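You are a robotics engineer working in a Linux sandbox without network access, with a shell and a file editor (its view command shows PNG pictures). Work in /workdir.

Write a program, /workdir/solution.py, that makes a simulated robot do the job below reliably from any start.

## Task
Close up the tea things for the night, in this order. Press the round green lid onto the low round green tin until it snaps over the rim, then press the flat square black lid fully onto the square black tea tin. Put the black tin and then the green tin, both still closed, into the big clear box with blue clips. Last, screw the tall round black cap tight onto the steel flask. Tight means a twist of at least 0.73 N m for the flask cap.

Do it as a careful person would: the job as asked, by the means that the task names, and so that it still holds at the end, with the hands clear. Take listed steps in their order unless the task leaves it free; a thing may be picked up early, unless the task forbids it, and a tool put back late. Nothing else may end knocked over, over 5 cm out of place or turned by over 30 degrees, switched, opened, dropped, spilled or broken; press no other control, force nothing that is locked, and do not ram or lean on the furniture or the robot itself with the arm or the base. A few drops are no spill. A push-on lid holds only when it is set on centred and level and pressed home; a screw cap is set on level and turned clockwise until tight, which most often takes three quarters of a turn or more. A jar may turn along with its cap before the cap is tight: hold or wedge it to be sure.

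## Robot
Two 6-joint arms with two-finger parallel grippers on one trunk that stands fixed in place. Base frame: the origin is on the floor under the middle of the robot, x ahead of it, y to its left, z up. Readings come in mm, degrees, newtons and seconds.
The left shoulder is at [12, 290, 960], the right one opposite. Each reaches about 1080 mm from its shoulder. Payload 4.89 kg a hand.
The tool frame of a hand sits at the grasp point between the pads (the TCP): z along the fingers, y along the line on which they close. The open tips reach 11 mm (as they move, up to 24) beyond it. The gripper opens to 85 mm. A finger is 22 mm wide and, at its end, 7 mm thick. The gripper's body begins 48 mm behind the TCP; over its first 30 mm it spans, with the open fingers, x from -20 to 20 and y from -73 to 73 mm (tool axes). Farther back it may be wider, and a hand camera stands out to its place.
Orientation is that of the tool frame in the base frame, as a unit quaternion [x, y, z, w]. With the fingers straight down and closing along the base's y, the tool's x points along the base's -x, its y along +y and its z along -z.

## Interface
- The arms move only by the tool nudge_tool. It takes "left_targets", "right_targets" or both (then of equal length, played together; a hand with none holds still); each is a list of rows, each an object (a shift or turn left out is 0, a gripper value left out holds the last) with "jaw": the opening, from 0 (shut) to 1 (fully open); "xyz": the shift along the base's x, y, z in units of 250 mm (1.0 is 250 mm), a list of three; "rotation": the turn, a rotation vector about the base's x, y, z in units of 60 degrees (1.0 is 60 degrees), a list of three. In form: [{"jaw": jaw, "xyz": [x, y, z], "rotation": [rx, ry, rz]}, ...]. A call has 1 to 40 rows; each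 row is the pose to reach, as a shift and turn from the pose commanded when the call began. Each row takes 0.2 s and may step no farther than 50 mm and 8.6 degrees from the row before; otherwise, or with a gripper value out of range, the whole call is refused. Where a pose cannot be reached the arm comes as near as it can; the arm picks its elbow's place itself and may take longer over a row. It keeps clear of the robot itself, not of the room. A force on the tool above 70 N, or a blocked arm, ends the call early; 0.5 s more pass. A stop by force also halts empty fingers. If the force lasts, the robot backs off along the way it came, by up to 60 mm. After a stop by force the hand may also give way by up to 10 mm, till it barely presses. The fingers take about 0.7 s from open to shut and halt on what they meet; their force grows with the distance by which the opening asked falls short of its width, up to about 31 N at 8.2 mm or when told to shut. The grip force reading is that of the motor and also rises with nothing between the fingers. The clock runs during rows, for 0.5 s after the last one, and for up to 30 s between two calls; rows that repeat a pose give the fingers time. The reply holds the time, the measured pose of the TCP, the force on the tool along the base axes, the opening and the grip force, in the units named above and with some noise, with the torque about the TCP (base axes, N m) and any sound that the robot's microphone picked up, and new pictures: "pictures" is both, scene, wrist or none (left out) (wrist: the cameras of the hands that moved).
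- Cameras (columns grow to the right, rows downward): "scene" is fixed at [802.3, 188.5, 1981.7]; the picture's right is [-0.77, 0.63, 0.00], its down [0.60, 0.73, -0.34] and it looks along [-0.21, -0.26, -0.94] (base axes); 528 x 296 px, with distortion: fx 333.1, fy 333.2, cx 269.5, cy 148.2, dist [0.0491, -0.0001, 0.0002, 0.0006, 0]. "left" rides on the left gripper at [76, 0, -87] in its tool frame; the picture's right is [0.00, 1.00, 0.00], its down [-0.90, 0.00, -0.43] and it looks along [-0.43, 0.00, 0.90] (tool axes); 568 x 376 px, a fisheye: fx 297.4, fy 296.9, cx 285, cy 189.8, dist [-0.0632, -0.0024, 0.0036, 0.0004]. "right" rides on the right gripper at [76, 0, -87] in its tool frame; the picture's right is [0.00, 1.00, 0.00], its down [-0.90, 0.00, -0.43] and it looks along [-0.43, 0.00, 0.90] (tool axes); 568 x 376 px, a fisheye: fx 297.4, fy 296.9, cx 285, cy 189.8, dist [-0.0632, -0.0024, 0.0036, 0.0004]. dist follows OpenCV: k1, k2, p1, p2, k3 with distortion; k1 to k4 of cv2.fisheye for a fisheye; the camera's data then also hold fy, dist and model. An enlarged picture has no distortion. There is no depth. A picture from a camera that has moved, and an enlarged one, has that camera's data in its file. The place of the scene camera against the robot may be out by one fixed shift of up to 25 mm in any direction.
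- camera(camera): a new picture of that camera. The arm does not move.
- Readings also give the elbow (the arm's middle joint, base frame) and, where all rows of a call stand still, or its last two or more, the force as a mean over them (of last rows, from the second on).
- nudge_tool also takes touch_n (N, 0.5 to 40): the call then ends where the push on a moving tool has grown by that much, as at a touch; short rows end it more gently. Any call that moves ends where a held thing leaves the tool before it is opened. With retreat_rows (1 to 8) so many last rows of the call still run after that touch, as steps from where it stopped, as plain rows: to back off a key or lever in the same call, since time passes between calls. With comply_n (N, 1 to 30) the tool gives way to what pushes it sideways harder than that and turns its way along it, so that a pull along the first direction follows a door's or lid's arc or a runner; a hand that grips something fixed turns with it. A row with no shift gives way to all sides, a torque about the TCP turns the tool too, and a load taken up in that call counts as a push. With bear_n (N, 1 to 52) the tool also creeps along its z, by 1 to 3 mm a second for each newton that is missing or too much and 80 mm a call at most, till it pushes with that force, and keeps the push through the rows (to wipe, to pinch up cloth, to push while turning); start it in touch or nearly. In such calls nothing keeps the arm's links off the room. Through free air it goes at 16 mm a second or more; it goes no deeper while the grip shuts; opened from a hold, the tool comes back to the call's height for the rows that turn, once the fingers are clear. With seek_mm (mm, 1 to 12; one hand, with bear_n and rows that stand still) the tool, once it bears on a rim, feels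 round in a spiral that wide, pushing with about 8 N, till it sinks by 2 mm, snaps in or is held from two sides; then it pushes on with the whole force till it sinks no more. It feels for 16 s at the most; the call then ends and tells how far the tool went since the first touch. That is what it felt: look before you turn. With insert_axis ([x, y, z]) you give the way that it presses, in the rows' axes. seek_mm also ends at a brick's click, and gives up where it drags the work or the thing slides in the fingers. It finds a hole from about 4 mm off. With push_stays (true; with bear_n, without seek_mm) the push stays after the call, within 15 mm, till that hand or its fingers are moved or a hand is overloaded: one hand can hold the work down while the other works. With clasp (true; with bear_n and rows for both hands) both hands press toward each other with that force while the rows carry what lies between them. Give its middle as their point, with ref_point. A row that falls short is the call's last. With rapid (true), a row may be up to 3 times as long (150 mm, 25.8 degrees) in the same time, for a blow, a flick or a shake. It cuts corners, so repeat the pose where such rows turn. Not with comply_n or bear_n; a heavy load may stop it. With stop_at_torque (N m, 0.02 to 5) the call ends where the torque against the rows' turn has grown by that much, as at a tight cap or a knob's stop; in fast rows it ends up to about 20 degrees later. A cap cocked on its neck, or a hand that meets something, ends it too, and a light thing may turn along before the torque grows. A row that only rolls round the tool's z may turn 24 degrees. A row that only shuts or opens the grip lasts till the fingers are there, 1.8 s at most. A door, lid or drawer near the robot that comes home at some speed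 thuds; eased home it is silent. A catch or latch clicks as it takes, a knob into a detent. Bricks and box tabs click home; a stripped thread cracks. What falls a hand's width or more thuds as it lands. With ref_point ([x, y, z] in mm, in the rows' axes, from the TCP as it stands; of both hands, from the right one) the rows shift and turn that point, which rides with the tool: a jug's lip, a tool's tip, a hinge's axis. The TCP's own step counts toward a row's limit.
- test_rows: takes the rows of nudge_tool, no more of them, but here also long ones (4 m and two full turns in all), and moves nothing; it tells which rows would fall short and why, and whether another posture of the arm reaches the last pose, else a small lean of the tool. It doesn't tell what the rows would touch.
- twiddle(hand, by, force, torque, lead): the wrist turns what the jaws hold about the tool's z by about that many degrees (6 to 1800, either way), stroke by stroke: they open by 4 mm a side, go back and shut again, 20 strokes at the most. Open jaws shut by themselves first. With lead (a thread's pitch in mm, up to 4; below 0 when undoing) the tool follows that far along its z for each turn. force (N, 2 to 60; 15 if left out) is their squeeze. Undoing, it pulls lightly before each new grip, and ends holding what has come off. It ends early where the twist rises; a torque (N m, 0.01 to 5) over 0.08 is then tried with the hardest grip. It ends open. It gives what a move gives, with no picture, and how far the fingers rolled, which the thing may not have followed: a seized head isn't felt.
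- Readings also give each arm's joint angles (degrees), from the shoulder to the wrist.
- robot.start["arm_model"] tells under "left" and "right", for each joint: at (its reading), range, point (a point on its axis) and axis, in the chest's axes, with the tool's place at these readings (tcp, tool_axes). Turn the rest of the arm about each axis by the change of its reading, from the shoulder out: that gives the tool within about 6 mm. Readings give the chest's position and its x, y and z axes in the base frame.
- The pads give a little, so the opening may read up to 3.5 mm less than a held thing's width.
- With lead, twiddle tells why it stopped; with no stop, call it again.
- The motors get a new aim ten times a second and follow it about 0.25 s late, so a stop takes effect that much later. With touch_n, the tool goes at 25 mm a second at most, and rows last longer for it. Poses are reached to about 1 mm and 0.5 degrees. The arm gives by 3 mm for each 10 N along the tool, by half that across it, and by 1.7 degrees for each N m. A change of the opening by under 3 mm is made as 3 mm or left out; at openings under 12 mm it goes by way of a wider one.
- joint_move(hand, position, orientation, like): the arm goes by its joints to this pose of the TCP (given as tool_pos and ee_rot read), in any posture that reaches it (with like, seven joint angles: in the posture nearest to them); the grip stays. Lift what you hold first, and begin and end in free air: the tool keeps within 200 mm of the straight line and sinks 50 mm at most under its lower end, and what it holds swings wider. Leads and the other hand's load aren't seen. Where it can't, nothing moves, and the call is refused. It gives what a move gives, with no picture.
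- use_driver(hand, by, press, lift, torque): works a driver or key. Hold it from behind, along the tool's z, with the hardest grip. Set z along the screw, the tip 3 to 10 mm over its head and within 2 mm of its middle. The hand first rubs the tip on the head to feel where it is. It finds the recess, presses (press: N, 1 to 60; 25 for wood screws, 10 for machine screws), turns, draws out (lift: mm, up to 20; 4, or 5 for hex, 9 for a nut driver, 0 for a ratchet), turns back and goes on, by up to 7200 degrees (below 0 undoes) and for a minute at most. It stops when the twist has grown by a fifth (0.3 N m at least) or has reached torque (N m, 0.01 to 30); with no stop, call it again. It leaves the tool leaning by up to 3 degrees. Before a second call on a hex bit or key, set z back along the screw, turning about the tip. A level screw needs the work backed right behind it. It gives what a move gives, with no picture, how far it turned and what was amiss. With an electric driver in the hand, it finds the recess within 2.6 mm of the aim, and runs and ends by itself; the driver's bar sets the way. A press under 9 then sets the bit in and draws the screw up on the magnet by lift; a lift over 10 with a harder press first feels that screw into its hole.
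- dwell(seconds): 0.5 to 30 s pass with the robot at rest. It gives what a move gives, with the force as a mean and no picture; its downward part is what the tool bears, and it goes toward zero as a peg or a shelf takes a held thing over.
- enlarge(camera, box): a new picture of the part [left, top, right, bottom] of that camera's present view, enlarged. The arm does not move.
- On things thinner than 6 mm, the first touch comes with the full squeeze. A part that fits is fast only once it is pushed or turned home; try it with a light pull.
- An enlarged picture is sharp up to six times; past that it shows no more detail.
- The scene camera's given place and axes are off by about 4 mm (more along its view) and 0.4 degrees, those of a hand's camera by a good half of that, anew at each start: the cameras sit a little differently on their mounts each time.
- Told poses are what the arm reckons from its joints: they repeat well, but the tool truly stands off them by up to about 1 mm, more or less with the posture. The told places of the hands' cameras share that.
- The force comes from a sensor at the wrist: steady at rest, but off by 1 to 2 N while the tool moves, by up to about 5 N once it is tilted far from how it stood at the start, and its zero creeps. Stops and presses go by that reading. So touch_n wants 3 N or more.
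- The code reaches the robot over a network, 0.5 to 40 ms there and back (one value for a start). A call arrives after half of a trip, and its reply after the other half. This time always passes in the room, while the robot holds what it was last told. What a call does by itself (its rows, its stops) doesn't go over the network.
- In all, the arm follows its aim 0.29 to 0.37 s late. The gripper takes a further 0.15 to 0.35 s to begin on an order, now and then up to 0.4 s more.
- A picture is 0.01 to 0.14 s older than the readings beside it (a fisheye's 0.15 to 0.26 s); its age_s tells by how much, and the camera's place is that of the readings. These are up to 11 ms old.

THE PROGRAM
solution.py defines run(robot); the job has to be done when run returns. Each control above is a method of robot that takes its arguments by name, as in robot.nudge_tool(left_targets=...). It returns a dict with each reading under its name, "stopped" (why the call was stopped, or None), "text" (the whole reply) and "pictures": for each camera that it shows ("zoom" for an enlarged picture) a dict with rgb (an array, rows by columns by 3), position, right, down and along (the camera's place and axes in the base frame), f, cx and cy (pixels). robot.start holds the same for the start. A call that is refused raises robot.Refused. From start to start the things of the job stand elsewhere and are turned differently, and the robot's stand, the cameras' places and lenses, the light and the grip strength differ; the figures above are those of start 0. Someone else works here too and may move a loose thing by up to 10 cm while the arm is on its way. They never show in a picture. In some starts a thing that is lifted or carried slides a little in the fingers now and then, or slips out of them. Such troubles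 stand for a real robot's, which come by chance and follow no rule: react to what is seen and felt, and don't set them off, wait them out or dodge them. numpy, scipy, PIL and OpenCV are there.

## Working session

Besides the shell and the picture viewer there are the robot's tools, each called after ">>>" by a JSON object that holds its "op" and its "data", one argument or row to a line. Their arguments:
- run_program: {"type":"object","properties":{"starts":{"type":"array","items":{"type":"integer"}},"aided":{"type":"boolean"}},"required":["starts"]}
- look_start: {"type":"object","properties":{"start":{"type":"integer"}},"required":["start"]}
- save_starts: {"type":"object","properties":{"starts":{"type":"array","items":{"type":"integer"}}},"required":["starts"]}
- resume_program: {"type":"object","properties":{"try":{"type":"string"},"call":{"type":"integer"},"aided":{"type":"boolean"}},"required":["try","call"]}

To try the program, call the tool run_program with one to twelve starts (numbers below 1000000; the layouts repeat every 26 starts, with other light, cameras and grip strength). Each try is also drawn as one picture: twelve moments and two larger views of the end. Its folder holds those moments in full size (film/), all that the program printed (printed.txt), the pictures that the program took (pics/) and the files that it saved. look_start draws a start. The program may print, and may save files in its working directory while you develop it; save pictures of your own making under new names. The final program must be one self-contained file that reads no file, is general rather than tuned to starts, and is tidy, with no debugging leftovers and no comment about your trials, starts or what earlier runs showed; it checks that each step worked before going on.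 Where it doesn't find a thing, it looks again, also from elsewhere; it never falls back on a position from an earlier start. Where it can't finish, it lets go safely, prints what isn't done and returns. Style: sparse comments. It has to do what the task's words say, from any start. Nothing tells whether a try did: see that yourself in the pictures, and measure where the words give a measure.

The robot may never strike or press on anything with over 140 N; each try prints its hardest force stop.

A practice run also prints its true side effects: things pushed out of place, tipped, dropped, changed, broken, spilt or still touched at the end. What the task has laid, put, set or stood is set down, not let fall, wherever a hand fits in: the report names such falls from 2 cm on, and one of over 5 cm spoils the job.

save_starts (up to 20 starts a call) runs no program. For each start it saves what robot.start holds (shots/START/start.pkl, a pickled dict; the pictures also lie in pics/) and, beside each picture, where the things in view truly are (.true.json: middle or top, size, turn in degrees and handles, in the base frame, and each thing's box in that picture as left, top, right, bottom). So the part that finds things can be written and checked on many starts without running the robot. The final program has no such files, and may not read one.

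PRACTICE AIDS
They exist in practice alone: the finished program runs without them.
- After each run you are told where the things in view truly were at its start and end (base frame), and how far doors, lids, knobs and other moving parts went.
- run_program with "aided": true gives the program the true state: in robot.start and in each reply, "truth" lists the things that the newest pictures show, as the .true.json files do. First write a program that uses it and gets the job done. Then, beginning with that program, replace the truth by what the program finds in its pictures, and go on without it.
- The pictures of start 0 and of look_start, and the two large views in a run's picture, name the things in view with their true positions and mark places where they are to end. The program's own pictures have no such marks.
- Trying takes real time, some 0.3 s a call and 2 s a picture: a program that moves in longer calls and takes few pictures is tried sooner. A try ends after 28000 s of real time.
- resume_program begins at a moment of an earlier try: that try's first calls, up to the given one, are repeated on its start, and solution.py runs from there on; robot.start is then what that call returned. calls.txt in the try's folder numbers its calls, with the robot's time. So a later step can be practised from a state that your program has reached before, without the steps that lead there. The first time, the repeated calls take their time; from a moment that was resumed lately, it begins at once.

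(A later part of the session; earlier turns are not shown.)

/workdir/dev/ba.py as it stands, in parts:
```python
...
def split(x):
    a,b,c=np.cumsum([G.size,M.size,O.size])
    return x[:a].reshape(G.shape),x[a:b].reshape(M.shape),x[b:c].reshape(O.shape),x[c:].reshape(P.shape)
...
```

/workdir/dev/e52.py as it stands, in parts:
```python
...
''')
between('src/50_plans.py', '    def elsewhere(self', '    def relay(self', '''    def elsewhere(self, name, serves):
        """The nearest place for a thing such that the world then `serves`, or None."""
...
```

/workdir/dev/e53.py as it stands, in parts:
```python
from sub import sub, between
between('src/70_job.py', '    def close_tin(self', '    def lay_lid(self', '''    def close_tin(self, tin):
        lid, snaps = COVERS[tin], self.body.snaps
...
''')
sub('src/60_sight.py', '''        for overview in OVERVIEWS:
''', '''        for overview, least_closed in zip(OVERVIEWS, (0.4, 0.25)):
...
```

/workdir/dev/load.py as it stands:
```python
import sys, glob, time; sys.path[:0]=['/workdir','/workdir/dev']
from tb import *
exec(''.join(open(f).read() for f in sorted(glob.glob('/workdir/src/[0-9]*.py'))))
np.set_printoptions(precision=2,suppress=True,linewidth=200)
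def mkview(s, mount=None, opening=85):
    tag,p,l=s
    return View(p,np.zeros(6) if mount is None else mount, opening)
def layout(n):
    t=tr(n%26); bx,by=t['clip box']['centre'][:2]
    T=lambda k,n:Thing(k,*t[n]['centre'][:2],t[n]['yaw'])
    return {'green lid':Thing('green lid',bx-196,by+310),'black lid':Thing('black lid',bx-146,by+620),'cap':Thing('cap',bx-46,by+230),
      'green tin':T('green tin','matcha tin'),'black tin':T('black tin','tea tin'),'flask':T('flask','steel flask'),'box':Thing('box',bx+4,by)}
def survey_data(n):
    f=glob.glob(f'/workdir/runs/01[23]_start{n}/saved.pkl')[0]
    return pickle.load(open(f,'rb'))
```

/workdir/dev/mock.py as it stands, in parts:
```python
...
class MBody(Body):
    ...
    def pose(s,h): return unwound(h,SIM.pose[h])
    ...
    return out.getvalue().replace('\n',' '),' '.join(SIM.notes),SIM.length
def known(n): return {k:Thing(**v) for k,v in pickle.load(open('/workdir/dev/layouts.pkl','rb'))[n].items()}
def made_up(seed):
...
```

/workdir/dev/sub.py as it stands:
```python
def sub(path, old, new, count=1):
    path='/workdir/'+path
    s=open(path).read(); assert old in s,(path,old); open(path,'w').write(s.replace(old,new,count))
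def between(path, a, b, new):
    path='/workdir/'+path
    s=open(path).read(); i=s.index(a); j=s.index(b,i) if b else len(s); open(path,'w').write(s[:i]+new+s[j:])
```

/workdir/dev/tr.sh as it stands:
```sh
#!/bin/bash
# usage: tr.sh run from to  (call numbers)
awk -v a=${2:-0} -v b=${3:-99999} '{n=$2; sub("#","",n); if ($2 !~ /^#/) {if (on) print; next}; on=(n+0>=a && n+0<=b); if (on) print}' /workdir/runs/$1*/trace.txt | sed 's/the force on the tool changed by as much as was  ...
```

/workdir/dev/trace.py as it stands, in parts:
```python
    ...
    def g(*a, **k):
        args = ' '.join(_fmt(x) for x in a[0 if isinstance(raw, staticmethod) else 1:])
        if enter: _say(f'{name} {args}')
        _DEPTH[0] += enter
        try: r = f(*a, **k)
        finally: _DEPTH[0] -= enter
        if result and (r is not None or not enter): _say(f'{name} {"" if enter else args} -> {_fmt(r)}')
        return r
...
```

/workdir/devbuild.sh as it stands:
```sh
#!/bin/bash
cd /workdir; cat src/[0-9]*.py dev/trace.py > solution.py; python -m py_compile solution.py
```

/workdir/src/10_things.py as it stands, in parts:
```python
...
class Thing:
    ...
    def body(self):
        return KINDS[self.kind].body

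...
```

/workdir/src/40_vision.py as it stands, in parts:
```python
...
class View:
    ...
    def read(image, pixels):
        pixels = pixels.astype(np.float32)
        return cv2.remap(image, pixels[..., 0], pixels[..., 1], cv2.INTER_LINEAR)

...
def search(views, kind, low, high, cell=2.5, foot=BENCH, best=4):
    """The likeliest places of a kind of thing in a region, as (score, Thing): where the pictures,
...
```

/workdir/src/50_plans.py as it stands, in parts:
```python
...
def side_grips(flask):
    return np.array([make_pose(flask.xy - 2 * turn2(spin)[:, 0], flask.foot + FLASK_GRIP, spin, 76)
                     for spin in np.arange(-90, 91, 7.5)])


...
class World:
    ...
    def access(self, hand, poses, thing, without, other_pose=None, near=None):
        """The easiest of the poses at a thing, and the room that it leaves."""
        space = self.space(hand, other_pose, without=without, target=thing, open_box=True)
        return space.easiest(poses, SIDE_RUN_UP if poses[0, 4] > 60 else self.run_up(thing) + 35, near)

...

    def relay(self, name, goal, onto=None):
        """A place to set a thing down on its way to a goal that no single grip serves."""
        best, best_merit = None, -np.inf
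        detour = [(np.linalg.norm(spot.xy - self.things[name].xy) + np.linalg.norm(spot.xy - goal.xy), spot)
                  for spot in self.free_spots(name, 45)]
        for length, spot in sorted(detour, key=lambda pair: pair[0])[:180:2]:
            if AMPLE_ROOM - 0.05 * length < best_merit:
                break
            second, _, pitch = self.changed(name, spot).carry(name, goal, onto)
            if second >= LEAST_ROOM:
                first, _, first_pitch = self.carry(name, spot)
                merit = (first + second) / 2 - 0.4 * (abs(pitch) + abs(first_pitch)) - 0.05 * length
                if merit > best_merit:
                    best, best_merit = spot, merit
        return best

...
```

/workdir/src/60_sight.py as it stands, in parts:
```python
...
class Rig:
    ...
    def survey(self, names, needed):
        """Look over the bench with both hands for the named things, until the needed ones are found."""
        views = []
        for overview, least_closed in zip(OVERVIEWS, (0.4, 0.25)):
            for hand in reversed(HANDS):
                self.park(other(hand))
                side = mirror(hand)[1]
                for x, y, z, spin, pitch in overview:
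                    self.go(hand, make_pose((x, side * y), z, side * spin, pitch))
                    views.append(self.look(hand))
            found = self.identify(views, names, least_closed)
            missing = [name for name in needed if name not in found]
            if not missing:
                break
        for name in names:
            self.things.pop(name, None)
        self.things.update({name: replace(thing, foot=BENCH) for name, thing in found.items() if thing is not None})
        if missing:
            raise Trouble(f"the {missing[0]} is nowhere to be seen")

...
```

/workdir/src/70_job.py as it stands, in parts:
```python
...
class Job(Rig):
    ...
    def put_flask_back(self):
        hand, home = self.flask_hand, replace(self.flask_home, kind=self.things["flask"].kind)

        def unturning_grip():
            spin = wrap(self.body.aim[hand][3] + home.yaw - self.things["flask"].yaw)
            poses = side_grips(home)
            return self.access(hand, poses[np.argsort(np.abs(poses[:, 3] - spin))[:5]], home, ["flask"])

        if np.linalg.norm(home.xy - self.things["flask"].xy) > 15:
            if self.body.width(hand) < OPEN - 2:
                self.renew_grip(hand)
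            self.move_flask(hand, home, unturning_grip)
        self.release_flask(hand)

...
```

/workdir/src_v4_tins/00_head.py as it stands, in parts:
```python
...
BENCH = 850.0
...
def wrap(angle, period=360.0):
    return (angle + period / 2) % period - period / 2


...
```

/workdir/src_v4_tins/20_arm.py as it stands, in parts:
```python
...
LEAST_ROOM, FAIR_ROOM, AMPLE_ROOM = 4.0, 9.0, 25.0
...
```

```bash
cd /workdir && cat dev/sum.sh; W=170 dev/tr.sh 033_start129 0 999 | grep -v " fit \|pic[0-9]" | sed -n '/cap_flask/,$p' | grep -v "weight" | head -120
```

```text
#!/bin/bash
# one-line digest of each run of a batch
for d in /workdir/runs/$1_*; do t=$d/trace.txt
echo "== $(basename $d): snaps $(grep -c snap $t); lower $(grep -E 'lower +-> ' $t | awk '{printf "%.1f ", $NF}'); press $(grep -E 'press +-> ' $t | awk '{printf "%.1f ", $NF}'); Mz $(awk '/tighten (right|left)/{on=1} /put_flask_back/{on=0} on' $t | grep -o "Mz[-0-9.]*" | tr -d 'Mz' | sort -g | tail -1)"
grep -E "carry_flask +-> False|grasp +-> False|lift +-> False|recognise.*-> None|left the tool|thud|crack|Trouble|Not done|SLID|MOVED" $t | sed 's/  */ /g' | cut -c1-150 | head -${N:-8}
done
 324.7 #146 cap_flask 
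 324.7 #146 right_way_up cap
 324.7 #146 capping (left,right) -> (left,left,flask(620.0,60.0,y0.0,f850.0),None)
 324.7 #146 hold_flask left
 337.7 #149 recognise View flask False -> flask(873.2,234.6,y0.0,f850.0)
 346.1 #152 grasp left flask [871.2, 234.6, 1045.0, 0.0, 76.0, 0.0] 90.00 3
 357.5 #158 . left [871.5, 234.8, 1045.4, 0.7, 75.9, -0.6] w85.3 g0.1 F[-0.7, -1.1, -0.4] Mz0.11 
 359.9 #159 . left [871.4, 235.0, 1045.5, 0.7, 75.9, -0.6] w77.5 g22.9 F[-0.9, -1.4, -0.5] Mz0.19 
 359.9 #159 grasp -> True
 359.9 #159 capping (left) (left) -> (left,left,flask(620.0,60.0,y0.0,f850.0),None)
 359.9 #159 move_flask left flask(620.0,60.0,y0.0,f850.0)
 359.9 #159 carry_flask left [618.2, 60.8, 1045.0, -22.5, 76.0, 0.0]
 361.5 #160 lift left flask 18
 363.2 #161 lift -> True
 408.4 #193 . left [618.1, 60.7, 1045.4, -22.7, 75.9, -0.1] w77.5 g22.7 F[-0.6, -1.2, -4.3] Mz0.16 row 12: TOUCH
 408.4 #193 renew_grip left
 410.1 #194 . left [618.1, 60.7, 1045.5, -22.7, 75.9, -0.1] w85.3 g0.1 F[-1.1, -1.4, -0.5] Mz0.2 
 413.5 #196 . left [618.1, 61.2, 1045.6, -22.4, 75.9, -0.4] w77.5 g22.9 F[-0.3, -1.0, 2.2] Mz0.2 
 413.5 #196 carry_flask -> True
 413.5 #196 take right cap 0 [620.0, 60.0, 0.0, 188.1, 0.0, 0.0]
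 413.5 #196 grip_from_above right cap 0 [620.0, 60.0, 0.0, 188.1, 0.0, 0.0]
 419.1 #198 recognise View cap False -> cap(649.6,-69.3,y-0.0,f850.0)
 419.1 #198 grasp right cap [649.6, -69.3, 880.0, 150.0, 0.0, 0.0] 39 4
 424.8 #201 . right [649.6, -69.1, 880.2, 149.9, -0.0, 0.1] w85.3 g0.1 F[-0.1, 0.5, 0.3] Mz0.03 
 427.2 #202 . right [649.5, -69.1, 880.2, 149.9, -0.1, 0.2] w74.8 g22.5 F[-0.6, 0.4, 0.2] Mz0.02 
 427.2 #202 grasp -> True
 427.2 #202 lift right cap 30
 429.3 #203 lift -> True
 429.3 #203 set_on right flask 8 [620.0, 60.0, 0.0, 188.1, 0.0, 0.0]
 434.7 #205 recognise View flask False -> flask(619.1,60.5,y-23.0,f850.0)
 434.7 #205 hover right cap(619.1,60.5,y-23.0,f1111.0) flask [620.0, 60.0, 0.0, 188.1, 0.0, 0.0]
 438.8 #208 hover -> [618.9, 60.4, 1139.1, 194.9, -0.1, 0.2]
 438.8 #208 lower right [618.9, 60.4, 1139.1, 194.9, -0.1, 0.2]
 444.5 #213 . right [618.3, 60.0, 1159.0, 194.8, -0.1, 0.4] w74.8 g22.9 F[-0.5, 1.0, -0.2] Mz0.0 
 448.6 #214 . right [618.1, 60.0, 1144.0, 194.8, 0.0, 0.3] w74.8 g22.6 F[0.5, 0.8, 1.3] Mz0.0 row 18: TOUCH
 448.6 #214 lower -> 4.91
 448.6 #214 tighten right
 454.2 #215 . right [618.7, 60.7, 1143.0, 98.9, 0.2, -0.4] w74.8 g22.7 F[-0.1, 0.4, 3.8] Mz0.08 
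 459.7 #216 . right [619.5, 59.4, 1141.9, 3.2, 0.3, 0.2] w74.8 g22.5 F[1.7, 2.2, 3.3] Mz0.07 
 463.4 #217 . right [618.5, 59.4, 1141.2, -54.4, -0.1, 0.7] w74.8 g23.0 F[0.0, 2.1, -0.4] Mz-0.55 row 16: the torque grew by the amount asked
 464.7 #218 . right [618.6, 59.2, 1141.2, -55.4, -0.0, 0.5] w74.8 g22.3 F[-0.5, 0.9, 0.4] Mz0.39 
 466.1 #219 . right [618.5, 59.2, 1141.2, -58.7, -0.0, 0.5] w74.8 g22.9 F[-0.1, 0.0, 0.0] Mz0.67 
 467.4 #220 . right [618.6, 59.1, 1141.1, -61.8, -0.0, 0.5] w74.8 g22.6 F[-0.3, -0.2, 0.0] Mz0.8 
 468.7 #221 . right [618.6, 59.1, 1141.0, -65.0, 0.0, 0.4] w74.8 g22.7 F[-0.4, 0.9, 0.1] Mz0.73 
 470.0 #222 . right [618.5, 59.1, 1141.0, -67.8, -0.1, 0.2] w74.8 g22.7 F[-0.4, 1.1, 0.0] Mz0.79 
 471.3 #223 . right [618.0, 59.2, 1141.1, -71.2, 0.1, 0.4] w74.8 g22.6 F[-0.4, 1.5, -0.5] Mz0.53 
 472.6 #224 . right [618.2, 58.9, 1141.1, -74.4, 0.1, 0.4] w74.8 g23.1 F[0.4, 1.8, 0.3] Mz0.4 
 474.6 #225 . right [618.6, 58.9, 1141.1, -77.5, 0.1, 0.5] w74.8 g22.8 F[-1.8, -0.1, 0.9] Mz0.32 
 476.0 #226 . right [618.0, 59.1, 1141.3, -79.5, 0.3, 0.5] w74.8 g23.1 F[0.0, -0.5, 0.3] Mz0.79 
 477.3 #227 . right [618.0, 58.6, 1141.2, -82.5, 0.0, 0.6] w74.8 g22.7 F[0.1, 0.9, 0.1] Mz1.01 
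 479.0 #228 . right [619.2, 59.3, 1141.2, -83.0, 0.0, 0.6] w85.3 g0.0 F[-0.4, 0.7, -0.4] Mz0.02 
 485.7 #230 put_flask_back 
 485.7 #230 renew_grip left
 487.4 #231 . left [617.4, 60.3, 1045.9, -24.0, 75.9, 0.7] w85.3 g0.1 F[-0.9, -1.4, -0.5] Mz0.17 
 490.6 #233 . left [617.1, 60.7, 1044.8, -23.7, 76.0, 0.4] w75.1 g22.8 F[-0.8, -0.6, -0.8] Mz0.16 
 490.6 #233 move_flask left closed flask(873.2,234.6,y0.0,f850.0) f
 490.6 #233 carry_flask left [871.2, 234.6, 1045.0, 0.0, 76.0, 0.0]
 491.6 #234 lift left flask 18
 493.4 #235 lift -> True
 538.5 #267 . left [870.4, 234.0, 1045.2, 0.2, 76.2, -0.5] w75.1 g22.6 F[-0.6, -0.9, -2.9] Mz0.05 row 12: TOUCH
 538.5 #267 renew_grip left
 540.3 #268 . left [870.5, 234.1, 1045.2, 0.2, 76.2, -0.5] w85.3 g0.0 F[-0.7, -0.7, -0.1] Mz0.06 
 544.4 #270 . left [870.4, 233.7, 1045.4, -0.2, 76.2, -0.2] w75.1 g22.6 F[-0.9, -1.3, -0.3] Mz0.05 
 544.4 #270 carry_flask -> True
 544.4 #270 release_flask left
 546.3 #271 . left [871.0, 234.8, 1045.1, -0.2, 76.2, -0.2] w85.3 g0.2 F[-0.9, -0.9, -0.2] Mz0.1 
 548.8 #272 make_safe 
Done.
cpu 26s pictures 39
```

```bash
cd /workdir && cat > dev/twists.py <<'EOF'
import glob,re
for d in sorted(glob.glob('/workdir/runs/0[23]*/trace.txt')):
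    L=open(d).read().split('\n'); on=False; seq=[]; g=None; after=False
    for l in L:
        if re.search(r'tighten (left|right)',l): on=True; seq=[]; after=False
        elif 'put_flask_back' in l or 'make_safe' in l: on=False
        elif on and 'Mz' in l:
            if 'torque grew' in l: after=True; seq=[]; continue
            if after and ' w7' in l:
                seq.append(float(re.search(r'Mz([-\d.]+)',l).group(1))); g=re.search(r' g([\d.]+)',l).group(1)
    if seq: print(d.split('/')[-2],g,len(seq),' '.join(f'{s:.2f}' for s in seq))
EOF
python dev/twists.py | sort -k3 -n | awk '{c[$3]++; if ($3>6) print} END {for (k in c) print k, c[k]}'
```

```text
020_start2 39.3 7 0.42 0.58 0.48 0.24 0.70 0.81 0.98
020_start9 26.6 7 0.38 0.40 0.46 0.68 0.77 0.93 1.03
021_start54 44.5 7 0.35 0.66 0.80 0.54 0.48 0.88 1.04
023_start101 38.1 7 0.39 0.64 0.77 0.59 0.16 0.66 0.96
023_start102 38.9 7 0.32 0.45 0.59 0.73 0.88 0.94 1.05
023_start104 32.1 7 0.33 0.48 0.21 0.32 0.73 0.74 0.94
025_start9 26.1 7 0.41 0.27 0.51 0.64 0.77 0.91 1.07
033_start130 24.2 7 0.35 0.47 0.42 0.56 0.75 0.84 0.97
033_start132 27.5 7 0.29 0.24 0.24 0.56 0.68 0.79 0.97
021_start0 30.4 8 0.23 0.67 0.85 0.80 0.39 0.43 0.76 1.04
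021_start63 37.9 8 0.40 0.65 0.53 0.35 0.34 0.47 0.89 1.00
028_start12 27.8 8 0.41 0.39 0.44 0.49 0.74 0.59 0.90 1.08
031_start115 28.1 8 0.35 0.56 0.33 0.13 0.61 0.79 0.76 1.03
028_start14 34.1 9 0.02 0.51 0.64 0.39 0.38 0.73 0.91 0.78 1.08
020_start4 26.4 10 0.36 0.66 0.74 0.82 0.53 0.56 0.31 0.35 0.84 0.99
021_start56 25.6 10 0.38 0.68 0.85 0.70 0.58 0.30 0.29 0.33 0.72 1.06
021_start68 33.6 10 0.44 0.66 0.78 0.93 0.58 0.49 0.39 0.46 0.93 1.06
022_start23 33.1 10 0.41 0.63 0.74 0.92 0.87 0.74 0.51 0.43 0.84 1.13
025_start4 26.5 10 0.33 0.62 0.79 0.66 0.40 0.44 0.28 0.23 0.81 1.00
031_start119 25.4 10 0.33 0.64 0.77 0.88 0.76 0.50 0.36 0.29 0.77 1.07
033_start129 22.7 10 0.39 0.67 0.80 0.73 0.79 0.53 0.40 0.32 0.79 1.01
031_start114 29.0 11 0.44 0.66 0.76 0.45 0.55 0.33 0.22 0.18 0.53 0.93 1.08
4 18
5 25
6 5
7 9
8 4
9 1
10 7
11 1
```

```bash
cd /workdir && cat > dev/spins.py <<'EOF'
import glob,re
for d in sorted(glob.glob('/workdir/runs/0[23]*/trace.txt')):
    L=open(d).read().split('\n'); seq=[]; net=0; cur=None
    for l in L:
        m=re.search(r'(grasp (left|right) flask|carry_flask (left|right)) \[([^\]]*)\]',l)
        if m:
            s=float(m.group(4).split(',')[3]); k=m.group(1)[0]
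            if k=='c' and cur is not None: net+=s-cur
            cur=s; seq.append(f'{k}{(m.group(2) or m.group(3))[0]}{s:.0f}')
    if seq and abs(net)>1: print(d.split('/')[-2],f'net {net:.0f}',' '.join(seq))
EOF
python dev/spins.py
```

```text
023_start102 net -8 gl-8 cl-22 gl-15 cl-22 cl-8
023_start106 net -15 gl-8 cl-22 gl-8 cl-22 cl-8
023_start110 net 15 gl-8 cl-22 cl-8 gl-22 cl-8
027_start12 net 8 gl-15 cl-8
027_start14 net 8 gl-8 cl0
028_start25 net 30 gl0 cl0 gl0 cl30
031_start123 net -8 gl-15 cl-22 gl-22 gl-22
```

```bash
cd /workdir && cat > /tmp/ed.py <<'EOF'
import sys; sys.path.insert(0,'/workdir/dev')
from sub import *
p='src/70_job.py'
between(p,'        def unturning_grip():','        if np.linalg.norm(home.xy','''        def unturning_grip():
            spin = wrap(self.body.aim[hand][3] + home.yaw - self.things["flask"].yaw)
            return self.access(hand, self.world.grip_near(hand, home, spin)[None], home, ["flask"])

''')
p='src/50_plans.py'
sub(p,'''    def relay(self''','''    def grip_near(self, hand, flask, spin):
        """The side grip that is nearest to a spin and leaves room."""
        def merit(pose):
            room = self.access(hand, pose[None], flask, ["flask"])[0]
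            return min(room, FAIR_ROOM) - 0.3 * abs(pose[3] - spin) - 50 * (room < LEAST_ROOM)

        return max(side_grips(flask), key=merit)

    def relay(self''')
p='src/60_sight.py'
between(p,'        for name in names:\n            self.things.pop','        if missing:\n            raise','''        for name in names:
            old, new = self.things.pop(name, None), found.get(name)
            if new:
                self.things[name] = replace(new, foot=BENCH, yaw=old.yaw if old and new.body.round else new.yaw)
''')
EOF
python3 /tmp/ed.py; sed -n 40,140p dev/mock.py; nproc
```

```text
                SIM.width[h]=2*SIM.true[n].body.half_y
                if not(n=='flask' and SIM.pose[h][4]<60): SIM.held[h]=Hold(n,SIM.true[n],SIM.pose[h])
                else: SIM.width[h]=75
            else: SIM.width[h]=0
        elif jaw==1:
            SIM.width[h]=85.0
            if h in SIM.held:
                H=SIM.held.pop(h); t=H.thing(SIM.pose[h]); t=replace(t,kind=SIM.true[H.name].kind); SIM.true[H.name]=t if t.foot>BENCH+2 else replace(t,foot=BENCH)
                for v,c in COVERS.items():
                    if c==H.name and np.linalg.norm(SIM.true[v].xy-t.xy)<5: del SIM.true[c]; SIM.true[v]=closed(SIM.true[v]); s.snaps+=1
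        s.aim[h]=s.pose(h) if stopped else poses[-1]
        return {'stopped':stopped,f'{h}_moment':s.readings[f'{h}_moment']}
class V: mount=np.ones(6)
def fit(views,kind,place,start,*a,**k): return np.array(start,float),1.0
G.update(Body=MBody,refine=lambda v,t,*a,**k:(t,1.0),fit_outline=fit,Floor=lambda *a:FLOOR)
Rig.look=lambda s,h,name=None:V()
Rig.recognise=lambda s,v,n,*a:replace(SIM.true[n],kind=s.things[n].kind)
Rig.identify=lambda s,v,names,*a:{n:SIM.true.get(n) for n in names}
_take=Job.take
def take(s,h,n,pitch,*a): SIM.notes.append(f'{n.replace(" ","")}:{h[0]}{pitch}'); return _take(s,h,n,pitch,*a)
Job.take=take
_mf=Job.move_flask
def mf(s,h,spot,*a): SIM.notes.append(f'flask:{h[0]}{np.linalg.norm(spot.xy-s.things["flask"].xy):.0f}'); return _mf(s,h,spot,*a)
Job.move_flask=mf
G['ATTEMPTS']=2
def simulate(L):
    global SIM
    SIM=Sim(L); out=io.StringIO()
    with contextlib.redirect_stdout(out):
        try: run(None)
        except Exception as e:
            import traceback; print('CRASH',traceback.format_exc()[-600:])
    return out.getvalue().replace('\n',' '),' '.join(SIM.notes),SIM.length
def known(n): return {k:Thing(**v) for k,v in pickle.load(open('/workdir/dev/layouts.pkl','rb'))[n].items()}
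def made_up(seed):
    r=np.random.default_rng(seed)
    b=np.array([r.choice([550,600,650,700,750,750,800,800,850]),r.choice([-350,-350,-300,-300,-300,-250,-250,-200])],float)
    L={'box':Thing('box',*b),'green lid':Thing('green lid',*(b+[-200,310])),'black lid':Thing('black lid',*(b+[-150,620])),'cap':Thing('cap',*(b+[-50,230]))}
    for k,lo,hi,xr,gap in (('green tin',(-310,210),(50,690),(360,860),90),('black tin',(-85,335),(270,770),(560,960),100),('flask',(-105,150),(345,545),(630,1025),110)):
        while True:
            p=b+r.uniform(lo,hi)
            if xr[0]<p[0]<xr[1] and all(np.linalg.norm(p-t.xy)>gap for t in L.values()) and L['box'].beside(p)>70: break
        L[k]=Thing(k,*p,r.uniform(-180,180))
    return L
def shifted(seed):
    r=np.random.default_rng(seed); L=known(seed%26); k=sorted(L)[r.integers(7)]; front=L['box'].x-300
    while True:
        t=L[k].at(L[k].xy+r.uniform(60,100)*turn2(r.uniform(0,360))[:,0]); ring=t.hull()[:24]
        if front<t.x<1030 and all(o.beside(ring).min()>20 for n,o in L.items() if n!=k): break
    L[k]=t; return L
def any_layout(n): return known(n) if n<26 else made_up(n) if n<1040 else shifted(n)
def one(n):
    t0=time.process_time(); text,notes,length=simulate(any_layout(n))
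    return f"{n} {'ok ' if text=='Done. ' and 'UNREACHED' not in notes else 'BAD' if 'Done.' not in text else 'meh'} {notes} {length/1000:.1f}m {time.process_time()-t0:.0f}s {'' if text=='Done. ' else text}"
if __name__=='__main__':
    import multiprocessing as mp
    ns=range(int(sys.argv[1]),int(sys.argv[2])) if len(sys.argv)==3 else [int(a) for a in sys.argv[1].split(',')]
    with mp.Pool(2) as pool:
        for line in pool.imap(one,ns): print(line,flush=True)
2
```

```bash
cd /workdir/dev && time OMP_NUM_THREADS=1 timeout 560 python mock.py 0 26 | cut -c1-200
```

```text
0 ok  greenlid:l0 blacklid:l0 blacktin:r24 greentin:r0 flask:l288 cap:r0 flask:l288 22.5m 8s 
1 ok  greenlid:l0 blacklid:l0 blacktin:l24 greentin:r0 flask:l223 cap:r0 flask:l223 23.7m 7s 
2 ok  greenlid:l0 blacklid:l0 blacktin:l24 greentin:r0 flask:l377 cap:r0 flask:l377 23.9m 5s 
3 ok  greenlid:l0 blacklid:l0 blacktin:l24 greentin:r0 flask:l374 cap:r0 flask:l374 24.4m 9s 
4 ok  greenlid:l0 blacklid:l0 blacktin:l0 greentin:r0 flask:l349 cap:r0 flask:l349 23.8m 8s 
5 ok  greenlid:l0 blacklid:l0 blacktin:r0 greentin:r0 flask:l335 cap:r0 flask:l335 21.9m 7s 
6 ok  greenlid:l0 blacklid:l0 blacktin:l36 greentin:r0 flask:l307 cap:r0 flask:l307 24.0m 10s 
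7 ok  greenlid:l0 blacklid:l0 blacktin:r12 greentin:r0 cap:l0 flask:r180 cap:l0 flask:r180 24.5m 10s 
8 ok  greenlid:l0 blacklid:l24 blacktin:l24 blacktin:r0 greentin:r24 flask:l286 cap:r0 flask:l286 27.9m 17s 
9 ok  greenlid:l0 blacklid:l0 blacktin:l0 greentin:r0 flask:l290 cap:r0 flask:l290 23.3m 8s 
10 ok  greenlid:l0 blacklid:l0 blacktin:l0 greentin:r0 flask:l342 cap:r0 flask:l342 23.3m 8s 
11 ok  greenlid:l0 blacklid:l0 blacktin:l24 greentin:r0 flask:l286 cap:r0 flask:l286 24.5m 11s 
12 ok  greenlid:l0 blacklid:l0 blacktin:l12 greentin:r-12 flask:l138 cap:r0 flask:l138 23.3m 8s 
13 ok  greenlid:l0 blacklid:l0 blacktin:l12 greentin:r-24 flask:l177 cap:r0 flask:l177 24.4m 9s 
14 ok  greenlid:l0 blacklid:l0 blacktin:l12 greentin:r0 flask:l138 cap:r0 flask:l138 22.8m 9s 
15 ok  greenlid:r0 blacklid:l0 blacktin:l24 greentin:r0 flask:l319 cap:r0 flask:l319 24.7m 8s 
16 ok  greenlid:l0 blacklid:l0 blacktin:l36 greentin:r0 flask:l406 cap:r0 flask:l406 26.1m 5s 
17 ok  greenlid:l0 blacklid:l0 blacktin:l12 greentin:r0 flask:l137 cap:r0 flask:l137 23.4m 6s 
18 ok  greenlid:l0 blacklid:l0 blacktin:l0 blacktin:r36 greentin:r-12 cap:l-36 flask:r41 cap:l0 flask:r41 32.5m 12s 
19 ok  greenlid:l0 blacklid:l0 blacktin:r0 greentin:r0 flask:l326 cap:r0 flask:l326 21.8m 7s 
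20 ok  greenlid:l0 blacklid:l0 blacktin:l24 greentin:r0 flask:l372 cap:r0 flask:l372 24.2m 5s 
21 ok  greenlid:l0 blacklid:l0 blacktin:l24 greentin:r0 flask:l322 cap:r0 flask:l322 24.0m 9s 
22 ok  greenlid:l0 blacklid:l0 blacktin:r24 greentin:r0 flask:l371 cap:r0 flask:l371 22.4m 6s 
23 ok  greenlid:l0 blacklid:l0 blacktin:l12 greentin:r-12 flask:l399 cap:r0 flask:l399 24.9m 6s 
24 ok  greenlid:l0 blacklid:l0 blacktin:l12 greentin:r-12 flask:l187 cap:r0 flask:l187 23.4m 7s 
25 ok  greenlid:l0 blacklid:l0 blacktin:l12 greentin:r0 flask:l308 cap:r0 flask:l308 23.9m 10s 
real	1m54.233s
user	3m35.412s
sys	0m2.502s
```

```bash
cd /workdir && rm -rf src_v4 && cp -r src src_v4 && ./devbuild.sh
```

```text
(no output)
```

>>> {"op": "run_program", "data": {
  "starts": [136,137,138,139,140,141,142,143,144,145,146,147]
}}

```text
start 136: the program ran to its end; ended at 590 s after 297 calls; force stops 0; side effects: none; picture: runs/041_start136/film.png
truly, at the start (base frame, mm): matcha tin middle [504.0, 119.0, 872.0], turned -180.0 degrees; tea tin middle [770.0, 270.0, 906.0], turned 170.0 degrees; clip box middle [796.0, -300.0, 900.0], turned -90.0 degrees; steel flask middle [898.0, 214.0, 990.0], turned 10.0 degrees; matcha tin lid middle [600.0, 10.0, 856.0], turned -90.0 degrees
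truly, at the end (base frame, mm): matcha tin middle [806.0, -322.0, 883.0], turned -120.0 degrees; tea tin middle [710.0, -257.0, 910.0], turned 90.0 degrees; clip box middle [796.0, -300.0, 900.0], turned -90.0 degrees; steel flask middle [899.0, 214.0, 990.0], turned 7.0 degrees
truly, parts that move: left box clip turns from 0 (shut) to 198 (open) degrees: 196.7 at the start, 196.7 to 196.7 on the way, 196.7 at the end; right box clip turns from 0 (shut) to 198 (open) degrees: 196.7 at the start, 196.7 to 196.7 on the way, 196.7 at the end; middle bench drawer slides from 0 (shut) to 340 (open) mm: 0 at the start, 0 to 0 on the way, 0 at the end; left bench drawer slides from 0 (shut) to 340 (open) mm: 0 at the start, 0 to 0 on the way, 0 at the end
[590s #297] Done.
[590s #297] cpu 29s pictures 44

start 137: the program ran to its end; ended at 616 s after 291 calls; force stops 0; side effects: none; picture: runs/041_start137/film.png
truly, at the start (base frame, mm): matcha tin middle [644.0, 205.0, 872.0], turned -116.0 degrees; tea tin middle [777.0, 102.0, 906.0], turned -28.0 degrees; clip box middle [846.0, -250.0, 900.0], turned -90.0 degrees; steel flask middle [917.0, 88.0, 990.0], turned 60.0 degrees
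truly, at the end (base frame, mm): matcha tin middle [852.0, -273.0, 883.0], turned -26.0 degrees; tea tin middle [761.0, -205.0, 910.0], turned 0.0 degrees; clip box middle [846.0, -250.0, 900.0], turned -90.0 degrees; steel flask middle [917.0, 87.0, 990.0], turned 60.0 degrees
truly, parts that move: left box clip turns from 0 (shut) to 198 (open) degrees: 196.7 at the start, 196.7 to 196.7 on the way, 196.7 at the end; right box clip turns from 0 (shut) to 198 (open) degrees: 196.7 at the start, 196.7 to 196.7 on the way, 196.7 at the end; middle bench drawer slides from 0 (shut) to 340 (open) mm: 0 at the start, 0 to 0 on the way, 0 at the end
[616s #291] Done.
[616s #291] cpu 34s pictures 45

start 138: the program ran to its end; ended at 607 s after 296 calls; force stops 0; side effects: none; picture: runs/041_start138/film.png
truly, at the start (base frame, mm): matcha tin middle [837.0, 194.0, 872.0], turned 107.0 degrees; tea tin middle [944.0, 92.0, 906.0], turned -71.0 degrees; clip box middle [796.0, -350.0, 900.0], turned -90.0 degrees; steel flask middle [928.0, -121.0, 990.0], turned -121.0 degrees
truly, at the end (base frame, mm): matcha tin middle [802.0, -375.0, 883.0], turned -88.0 degrees; tea tin middle [712.0, -304.0, 910.0], turned 0.0 degrees; clip box middle [796.0, -350.0, 900.0], turned -90.0 degrees; steel flask middle [927.0, -121.0, 990.0], turned -128.0 degrees
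truly, parts that move: left box clip turns from 0 (shut) to 198 (open) degrees: 196.7 at the start, 196.7 to 196.7 on the way, 196.7 at the end; middle bench drawer slides from 0 (shut) to 340 (open) mm: 0 at the start, 0 to 0 on the way, 0 at the end; left bench drawer slides from 0 (shut) to 340 (open) mm: 0 at the start, 0 to 0 on the way, 0 at the end; right box clip turns from 0 (shut) to 198 (open) degrees: 196.7 at the start, 196.7 to 196.7 on the way, 196.7 at the end
[607s #296] Done.
[607s #296] cpu 38s pictures 41

start 139: the program ran to its end; ended at 599 s after 300 calls; force stops 0; side effects: none; picture: runs/041_start139/film.png
truly, at the start (base frame, mm): matcha tin middle [590.0, 214.0, 872.0], turned 123.0 degrees; tea tin middle [857.0, 186.0, 906.0], turned -143.0 degrees; clip box middle [596.0, -300.0, 900.0], turned -90.0 degrees; steel flask middle [885.0, 27.0, 990.0], turned -24.0 degrees; left box clip middle [600.0, -186.0, 922.0], turned to 196.7 degrees (shut 0.0, open 198.0); matcha tin lid middle [400.0, 10.0, 856.0], turned -90.0 degrees; flask cap middle [550.0, -70.0, 873.0], turned -90.0 degrees
truly, at the end (base frame, mm): matcha tin middle [604.0, -324.0, 883.0], turned -176.0 degrees; tea tin middle [510.0, -255.0, 910.0], turned -90.0 degrees; clip box middle [596.0, -300.0, 900.0], turned -90.0 degrees; steel flask middle [884.0, 27.0, 990.0], turned -31.0 degrees
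truly, parts that move: left box clip turns from 0 (shut) to 198 (open) degrees: 196.7 at the start, 196.7 to 196.7 on the way, 196.7 at the end; right box clip turns from 0 (shut) to 198 (open) degrees: 196.7 at the start, 196.7 to 196.7 on the way, 196.7 at the end
[599s #300] Done.
[599s #300] cpu 28s pictures 43

start 140: the program ran to its end; ended at 795 s after 379 calls; force stops 0; side effects: none; picture: runs/041_start140/film.png
truly, at the start (base frame, mm): matcha tin middle [574.0, 307.0, 872.0], turned 0.0 degrees; tea tin middle [603.0, 217.0, 906.0], turned 6.0 degrees; clip box middle [596.0, -300.0, 900.0], turned -90.0 degrees; steel flask middle [935.0, 11.0, 990.0], turned 47.0 degrees; matcha tin lid middle [400.0, 10.0, 856.0], turned -90.0 degrees; left box clip middle [600.0, -186.0, 922.0], turned to 196.7 degrees (shut 0.0, open 198.0); flask cap middle [550.0, -70.0, 873.0], turned -90.0 degrees; lid middle [450.0, 320.0, 859.0], turned -90.0 degrees
truly, at the end (base frame, mm): matcha tin middle [604.0, -324.0, 883.0], turned 60.0 degrees; tea tin middle [512.0, -257.0, 910.0], turned 89.0 degrees; clip box middle [596.0, -300.0, 900.0], turned -90.0 degrees; steel flask middle [937.0, 9.0, 990.0], turned 29.0 degrees; whisk tube lid middle [450.0, 850.0, 949.0], turned -90.0 degrees
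truly, parts that move: left box clip turns from 0 (shut) to 198 (open) degrees: 196.7 at the start, 196.7 to 196.7 on the way, 196.7 at the end; right box clip turns from 0 (shut) to 198 (open) degrees: 196.7 at the start, 196.7 to 196.7 on the way, 196.7 at the end
[470s #224] Trouble: the right arm was stopped in row 8 (right hand): the held thing left the tool; the commanded pose is now the measured one.
[794s #379] Done.
[794s #379] cpu 45s pictures 55

start 141: the program ran to its end; ended at 542 s after 262 calls; force stops 0; side effects: none; picture: runs/041_start141/film.png
truly, at the start (base frame, mm): matcha tin middle [505.0, 297.0, 872.0], turned -8.0 degrees; tea tin middle [881.0, 481.0, 906.0], turned 44.0 degrees; clip box middle [796.0, -250.0, 900.0], turned -90.0 degrees; steel flask middle [873.0, 194.0, 990.0], turned -42.0 degrees
truly, at the end (base frame, mm): matcha tin middle [808.0, -274.0, 883.0], turned 52.0 degrees; tea tin middle [711.0, -207.0, 910.0], turned -89.0 degrees; clip box middle [796.0, -250.0, 900.0], turned -90.0 degrees; steel flask middle [875.0, 193.0, 990.0], turned -53.0 degrees
truly, parts that move: left box clip turns from 0 (shut) to 198 (open) degrees: 196.7 at the start, 196.7 to 196.7 on the way, 196.7 at the end; right box clip turns from 0 (shut) to 198 (open) degrees: 196.7 at the start, 196.7 to 196.7 on the way, 196.7 at the end; middle bench drawer slides from 0 (shut) to 340 (open) mm: 0 at the start, 0 to 0 on the way, 0 at the end; left bench drawer slides from 0 (shut) to 340 (open) mm: 0 at the start, 0 to 0 on the way, 0 at the end
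[542s #262] Done.
[542s #262] cpu 31s pictures 39

start 142: the program ran to its end; ended at 493 s after 238 calls; force stops 0; side effects: none; picture: runs/041_start142/film.png
truly, at the start (base frame, mm): matcha tin middle [491.0, 392.0, 872.0], turned 97.0 degrees; tea tin middle [861.0, 323.0, 906.0], turned 145.0 degrees; clip box middle [746.0, -200.0, 900.0], turned -90.0 degrees; steel flask middle [710.0, 145.0, 990.0], turned -98.0 degrees
truly, at the end (base frame, mm): matcha tin middle [758.0, -222.0, 883.0], turned 82.0 degrees; tea tin middle [663.0, -156.0, 910.0], turned 90.0 degrees; clip box middle [746.0, -200.0, 900.0], turned -90.0 degrees; steel flask middle [711.0, 145.0, 990.0], turned -95.0 degrees
truly, parts that move: right box clip turns from 0 (shut) to 198 (open) degrees: 196.7 at the start, 196.7 to 196.7 on the way, 196.7 at the end; left box clip turns from 0 (shut) to 198 (open) degrees: 196.7 at the start, 196.7 to 196.7 on the way, 196.7 at the end; middle bench drawer slides from 0 (shut) to 340 (open) mm: 0 at the start, 0 to 0 on the way, 0 at the end; left bench drawer slides from 0 (shut) to 340 (open) mm: 0 at the start, 0 to 0 on the way, 0 at the end
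[493s #238] Done.
[493s #238] cpu 28s pictures 39

start 143: the program ran to its end; ended at 514 s after 250 calls; force stops 0; side effects: none; picture: runs/041_start143/film.png
truly, at the start (base frame, mm): matcha tin middle [494.0, 424.0, 872.0], turned -113.0 degrees; tea tin middle [811.0, 297.0, 906.0], turned -73.0 degrees; clip box middle [746.0, -250.0, 900.0], turned -90.0 degrees; steel flask middle [743.0, 185.0, 990.0], turned 64.0 degrees; lid middle [600.0, 370.0, 859.0], turned -90.0 degrees; matcha tin lid middle [550.0, 60.0, 856.0], turned -90.0 degrees
truly, at the end (base frame, mm): matcha tin middle [758.0, -275.0, 883.0], turned 82.0 degrees; tea tin middle [661.0, -205.0, 910.0], turned 0.0 degrees; clip box middle [746.0, -250.0, 900.0], turned -90.0 degrees; steel flask middle [750.0, 184.0, 990.0], turned 67.0 degrees
truly, parts that move: left box clip turns from 0 (shut) to 198 (open) degrees: 196.7 at the start, 196.7 to 196.7 on the way, 196.7 at the end; right box clip turns from 0 (shut) to 198 (open) degrees: 196.7 at the start, 196.7 to 196.7 on the way, 196.7 at the end; middle bench drawer slides from 0 (shut) to 340 (open) mm: 0 at the start, 0 to 0 on the way, 0 at the end; left bench drawer slides from 0 (shut) to 340 (open) mm: 0 at the start, 0 to 0 on the way, 0 at the end
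[514s #250] Done.
[514s #250] cpu 30s pictures 39

start 144: the program ran to its end; ended at 483 s after 231 calls; force stops 0; side effects: none; picture: runs/041_start144/film.png
truly, at the start (base frame, mm): matcha tin middle [434.0, 247.0, 872.0], turned 174.0 degrees; tea tin middle [848.0, 342.0, 906.0], turned -10.0 degrees; clip box middle [696.0, -250.0, 900.0], turned -90.0 degrees; steel flask middle [643.0, 230.0, 990.0], turned -151.0 degrees
truly, at the end (base frame, mm): matcha tin middle [709.0, -274.0, 883.0], turned -126.0 degrees; tea tin middle [612.0, -205.0, 910.0], turned -90.0 degrees; clip box middle [696.0, -250.0, 900.0], turned -90.0 degrees; steel flask middle [643.0, 229.0, 990.0], turned -150.0 degrees
truly, parts that move: left box clip turns from 0 (shut) to 198 (open) degrees: 196.7 at the start, 196.7 to 196.7 on the way, 196.7 at the end; right box clip turns from 0 (shut) to 198 (open) degrees: 196.7 at the start, 196.7 to 196.7 on the way, 196.7 at the end; middle bench drawer slides from 0 (shut) to 340 (open) mm: 0 at the start, 0 to 0 on the way, 0 at the end; left bench drawer slides from 0 (shut) to 340 (open) mm: 0 at the start, 0 to 0 on the way, 0 at the end
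[483s #231] Done.
[483s #231] cpu 28s pictures 39

start 145: the program ran to its end; ended at 545 s after 284 calls; force stops 0; side effects: none; picture: runs/041_start145/film.png
truly, at the start (base frame, mm): matcha tin middle [511.0, -132.0, 872.0], turned 4.0 degrees; tea tin middle [659.0, 338.0, 906.0], turned -6.0 degrees; clip box middle [646.0, -350.0, 900.0], turned -90.0 degrees; steel flask middle [979.0, 9.0, 990.0], turned 44.0 degrees; left box clip middle [650.0, -237.0, 922.0], turned to 196.7 degrees (shut 0.0, open 198.0); flask cap middle [600.0, -120.0, 873.0], turned -90.0 degrees; matcha tin lid middle [450.0, -40.0, 856.0], turned -90.0 degrees; china spoon middle [578.0, -386.0, 859.0], turned 178.0 degrees
truly, at the end (base frame, mm): matcha tin middle [652.0, -374.0, 883.0], turned 79.0 degrees; tea tin middle [560.0, -306.0, 910.0], turned -89.0 degrees; clip box middle [646.0, -350.0, 900.0], turned -90.0 degrees; steel flask middle [978.0, 9.0, 990.0], turned 30.0 degrees
truly, parts that move: left box clip turns from 0 (shut) to 198 (open) degrees: 196.7 at the start, 196.7 to 196.7 on the way, 196.7 at the end; right box clip turns from 0 (shut) to 198 (open) degrees: 196.7 at the start, 196.7 to 196.7 on the way, 196.7 at the end; middle bench drawer slides from 0 (shut) to 340 (open) mm: 0 at the start, 0 to 0 on the way, 0 at the end
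[545s #284] Done.
[545s #284] cpu 27s pictures 39

start 146: the program ran to its end; ended at 654 s after 320 calls; force stops 0; side effects: none; picture: runs/041_start146/film.png
truly, at the start (base frame, mm): matcha tin middle [787.0, 94.0, 872.0], turned 140.0 degrees; tea tin middle [887.0, 256.0, 906.0], turned 37.0 degrees; clip box middle [796.0, -300.0, 900.0], turned -90.0 degrees; steel flask middle [1005.0, 234.0, 990.0], turned 89.0 degrees; matcha tin lid middle [600.0, 10.0, 856.0], turned -90.0 degrees
truly, at the end (base frame, mm): matcha tin middle [809.0, -324.0, 883.0], turned -40.0 degrees; tea tin middle [712.0, -254.0, 910.0], turned -90.0 degrees; clip box middle [796.0, -300.0, 900.0], turned -90.0 degrees; steel flask middle [1018.0, 235.0, 990.0], turned 75.0 degrees
truly, parts that move: left box clip turns from 0 (shut) to 198 (open) degrees: 196.7 at the start, 196.7 to 196.7 on the way, 196.7 at the end; right box clip turns from 0 (shut) to 198 (open) degrees: 196.7 at the start, 196.7 to 196.7 on the way, 196.7 at the end
[83s #34] Trouble: the left arm was stopped in row 6 (left hand): the held thing left the tool; the commanded pose is now the measured one.
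[654s #320] Done.
[654s #320] cpu 32s pictures 47

start 147: the program ran to its end; ended at 496 s after 237 calls; force stops 0; side effects: none; picture: runs/041_start147/film.png
truly, at the start (base frame, mm): matcha tin middle [369.0, 146.0, 872.0], turned -10.0 degrees; tea tin middle [788.0, 303.0, 906.0], turned 144.0 degrees; clip box middle [546.0, -350.0, 900.0], turned -90.0 degrees; steel flask middle [817.0, -177.0, 990.0], turned 137.0 degrees; left box clip middle [550.0, -237.0, 922.0], turned to 196.7 degrees (shut 0.0, open 198.0); right box clip middle [550.0, -464.0, 922.0], turned to 196.7 degrees (shut 0.0, open 198.0); flask cap middle [500.0, -120.0, 873.0], turned -90.0 degrees; black straw middle [597.0, -352.0, 864.0], turned -52.0 degrees; paper-wrapped straw middle [572.0, -349.0, 857.0], turned 0.0 degrees; china spoon middle [478.0, -386.0, 859.0], turned 178.0 degrees; black straw middle [610.0, -350.0, 864.0], turned -51.0 degrees; black straw middle [619.0, -343.0, 864.0], turned -50.0 degrees; black straw middle [583.0, -363.0, 857.0], turned 2.0 degrees; lid middle [400.0, 270.0, 859.0], turned -90.0 degrees; paper-wrapped straw middle [575.0, -393.0, 857.0], turned 11.0 degrees; paper-wrapped straw middle [577.0, -407.0, 857.0], turned 11.0 degrees
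truly, at the end (base frame, mm): matcha tin middle [553.0, -373.0, 883.0], turned 50.0 degrees; tea tin middle [461.0, -306.0, 910.0], turned 89.0 degrees; clip box middle [546.0, -350.0, 900.0], turned -90.0 degrees; steel flask middle [820.0, -179.0, 990.0], turned 135.0 degrees; lid middle [461.0, -306.0, 961.0], turned 180.0 degrees; right box clip middle [550.0, -464.0, 922.0], turned to 196.7 degrees (shut 0.0, open 198.0)
truly, parts that move: left box clip turns from 0 (shut) to 198 (open) degrees: 196.7 at the start, 196.7 to 196.7 on the way, 196.7 at the end; right box clip turns from 0 (shut) to 198 (open) degrees: 196.7 at the start, 196.7 to 196.7 on the way, 196.7 at the end
[496s #237] Done.
[496s #237] cpu 25s pictures 39
```

```bash
cd /workdir && dev/sum.sh 041; python dev/twists.py | grep 041_; python dev/spins.py | grep 041_
```

```text
== 041_start136: snaps 2; lower 0.8 14.8 15.1 15.1 1.4 1.2 7.3 3.5 ; press -0.1 1.8 ; Mz 1.03
 260.1 #130 recognise View box -> None
 507.2 #249 carry_flask -> False
== 041_start137: snaps 2; lower 1.0 1.2 0.9 7.2 -0.2 3.7 ; press 0.2 1.8 ; Mz 0.97
 135.1 #62 SLID black lid [-0.0, -0.0, 5.5] tilt 0.0
 226.3 #105 recognise View box -> None
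 389.4 #177 carry_flask -> False
 432.7 #194 carry_flask -> False
== 041_start138: snaps 2; lower 1.0 1.3 -0.0 0.4 7.2 2.5 ; press -0.5 -0.2 ; Mz 0.98
 347.3 #150 recognise View box -> None
== 041_start139: snaps 2; lower 0.9 1.1 0.7 7.1 2.8 ; press -0.6 0.7 ; Mz 1.08
 362.7 #167 carry_flask -> False
 521.6 #253 carry_flask -> False
== 041_start140: snaps 2; lower 0.7 1.2 0.7 7.1 -0.2 2.6 ; press -0.4 0.3 -0.1 ; Mz 1.06
 139.7 #63 SLID black lid [0.0, 0.0, 6.3] tilt 0.0
 360.8 #162 carry_flask -> False
 470.1 #224 . right [550.1, -71.9, 1094.6, 149.9, 0.1, -0.2] w15.1 g2.6 F[-0.5, -0.3, -0.2] Mz-0.02 row 8 (right hand): the held thing left the tool
Trouble: the right arm was stopped in row 8 (right hand): the held thing left the tool; the commanded pose is now the measured one.
== 041_start141: snaps 2; lower 1.0 1.4 0.2 7.1 2.5 ; press -0.7 1.1 ; Mz 1.19
== 041_start142: snaps 2; lower 0.8 1.6 0.4 7.2 2.5 ; press -0.6 -0.3 ; Mz 1.06
== 041_start143: snaps 2; lower 0.8 1.2 0.4 7.2 5.6 ; press -0.5 1.3 ; Mz 1.02
 244.7 #114 recognise View box -> None
 308.1 #138 recognise View box -> None
 424.7 #200 SLID cap [0.0, 0.0, -2.9] tilt 0.0
== 041_start144: snaps 2; lower 1.0 1.2 0.3 7.1 2.9 ; press -0.3 0.0 ; Mz 0.97
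 137.9 #66 SLID black lid [0.0, 0.0, 5.8] tilt 0.0
== 041_start145: snaps 2; lower 0.9 1.1 0.2 7.2 2.6 ; press -0.3 -0.1 ; Mz 0.91
== 041_start146: snaps 2; lower 0.9 1.3 0.4 7.2 2.5 ; press 0.1 -0.1 0.2 ; Mz 1.03
 82.6 #34 . left [710.0, 43.6, 948.6, -30.3, 5.9, 0.1] w28.3 g1.9 F[0.3, -0.3, 0.5] Mz-0.01 row 6 (left hand): the held thing left the tool
Trouble: the left arm was stopped in row 6 (left hand): the held thing left the tool; the commanded pose is now the measured one.
 218.5 #99 SLID black lid [-0.0, -0.0, 3.9] tilt 0.0
 225.4 #101 SLID black lid [0.0, 0.0, -3.9] tilt 0.0
 326.9 #142 recognise View box -> None
== 041_start147: snaps 2; lower 1.3 -1.7 0.6 7.0 2.4 ; press -0.4 0.0 ; Mz 1.08
 135.0 #64 SLID black lid [0.1, 0.0, 8.9] tilt 0.0
```

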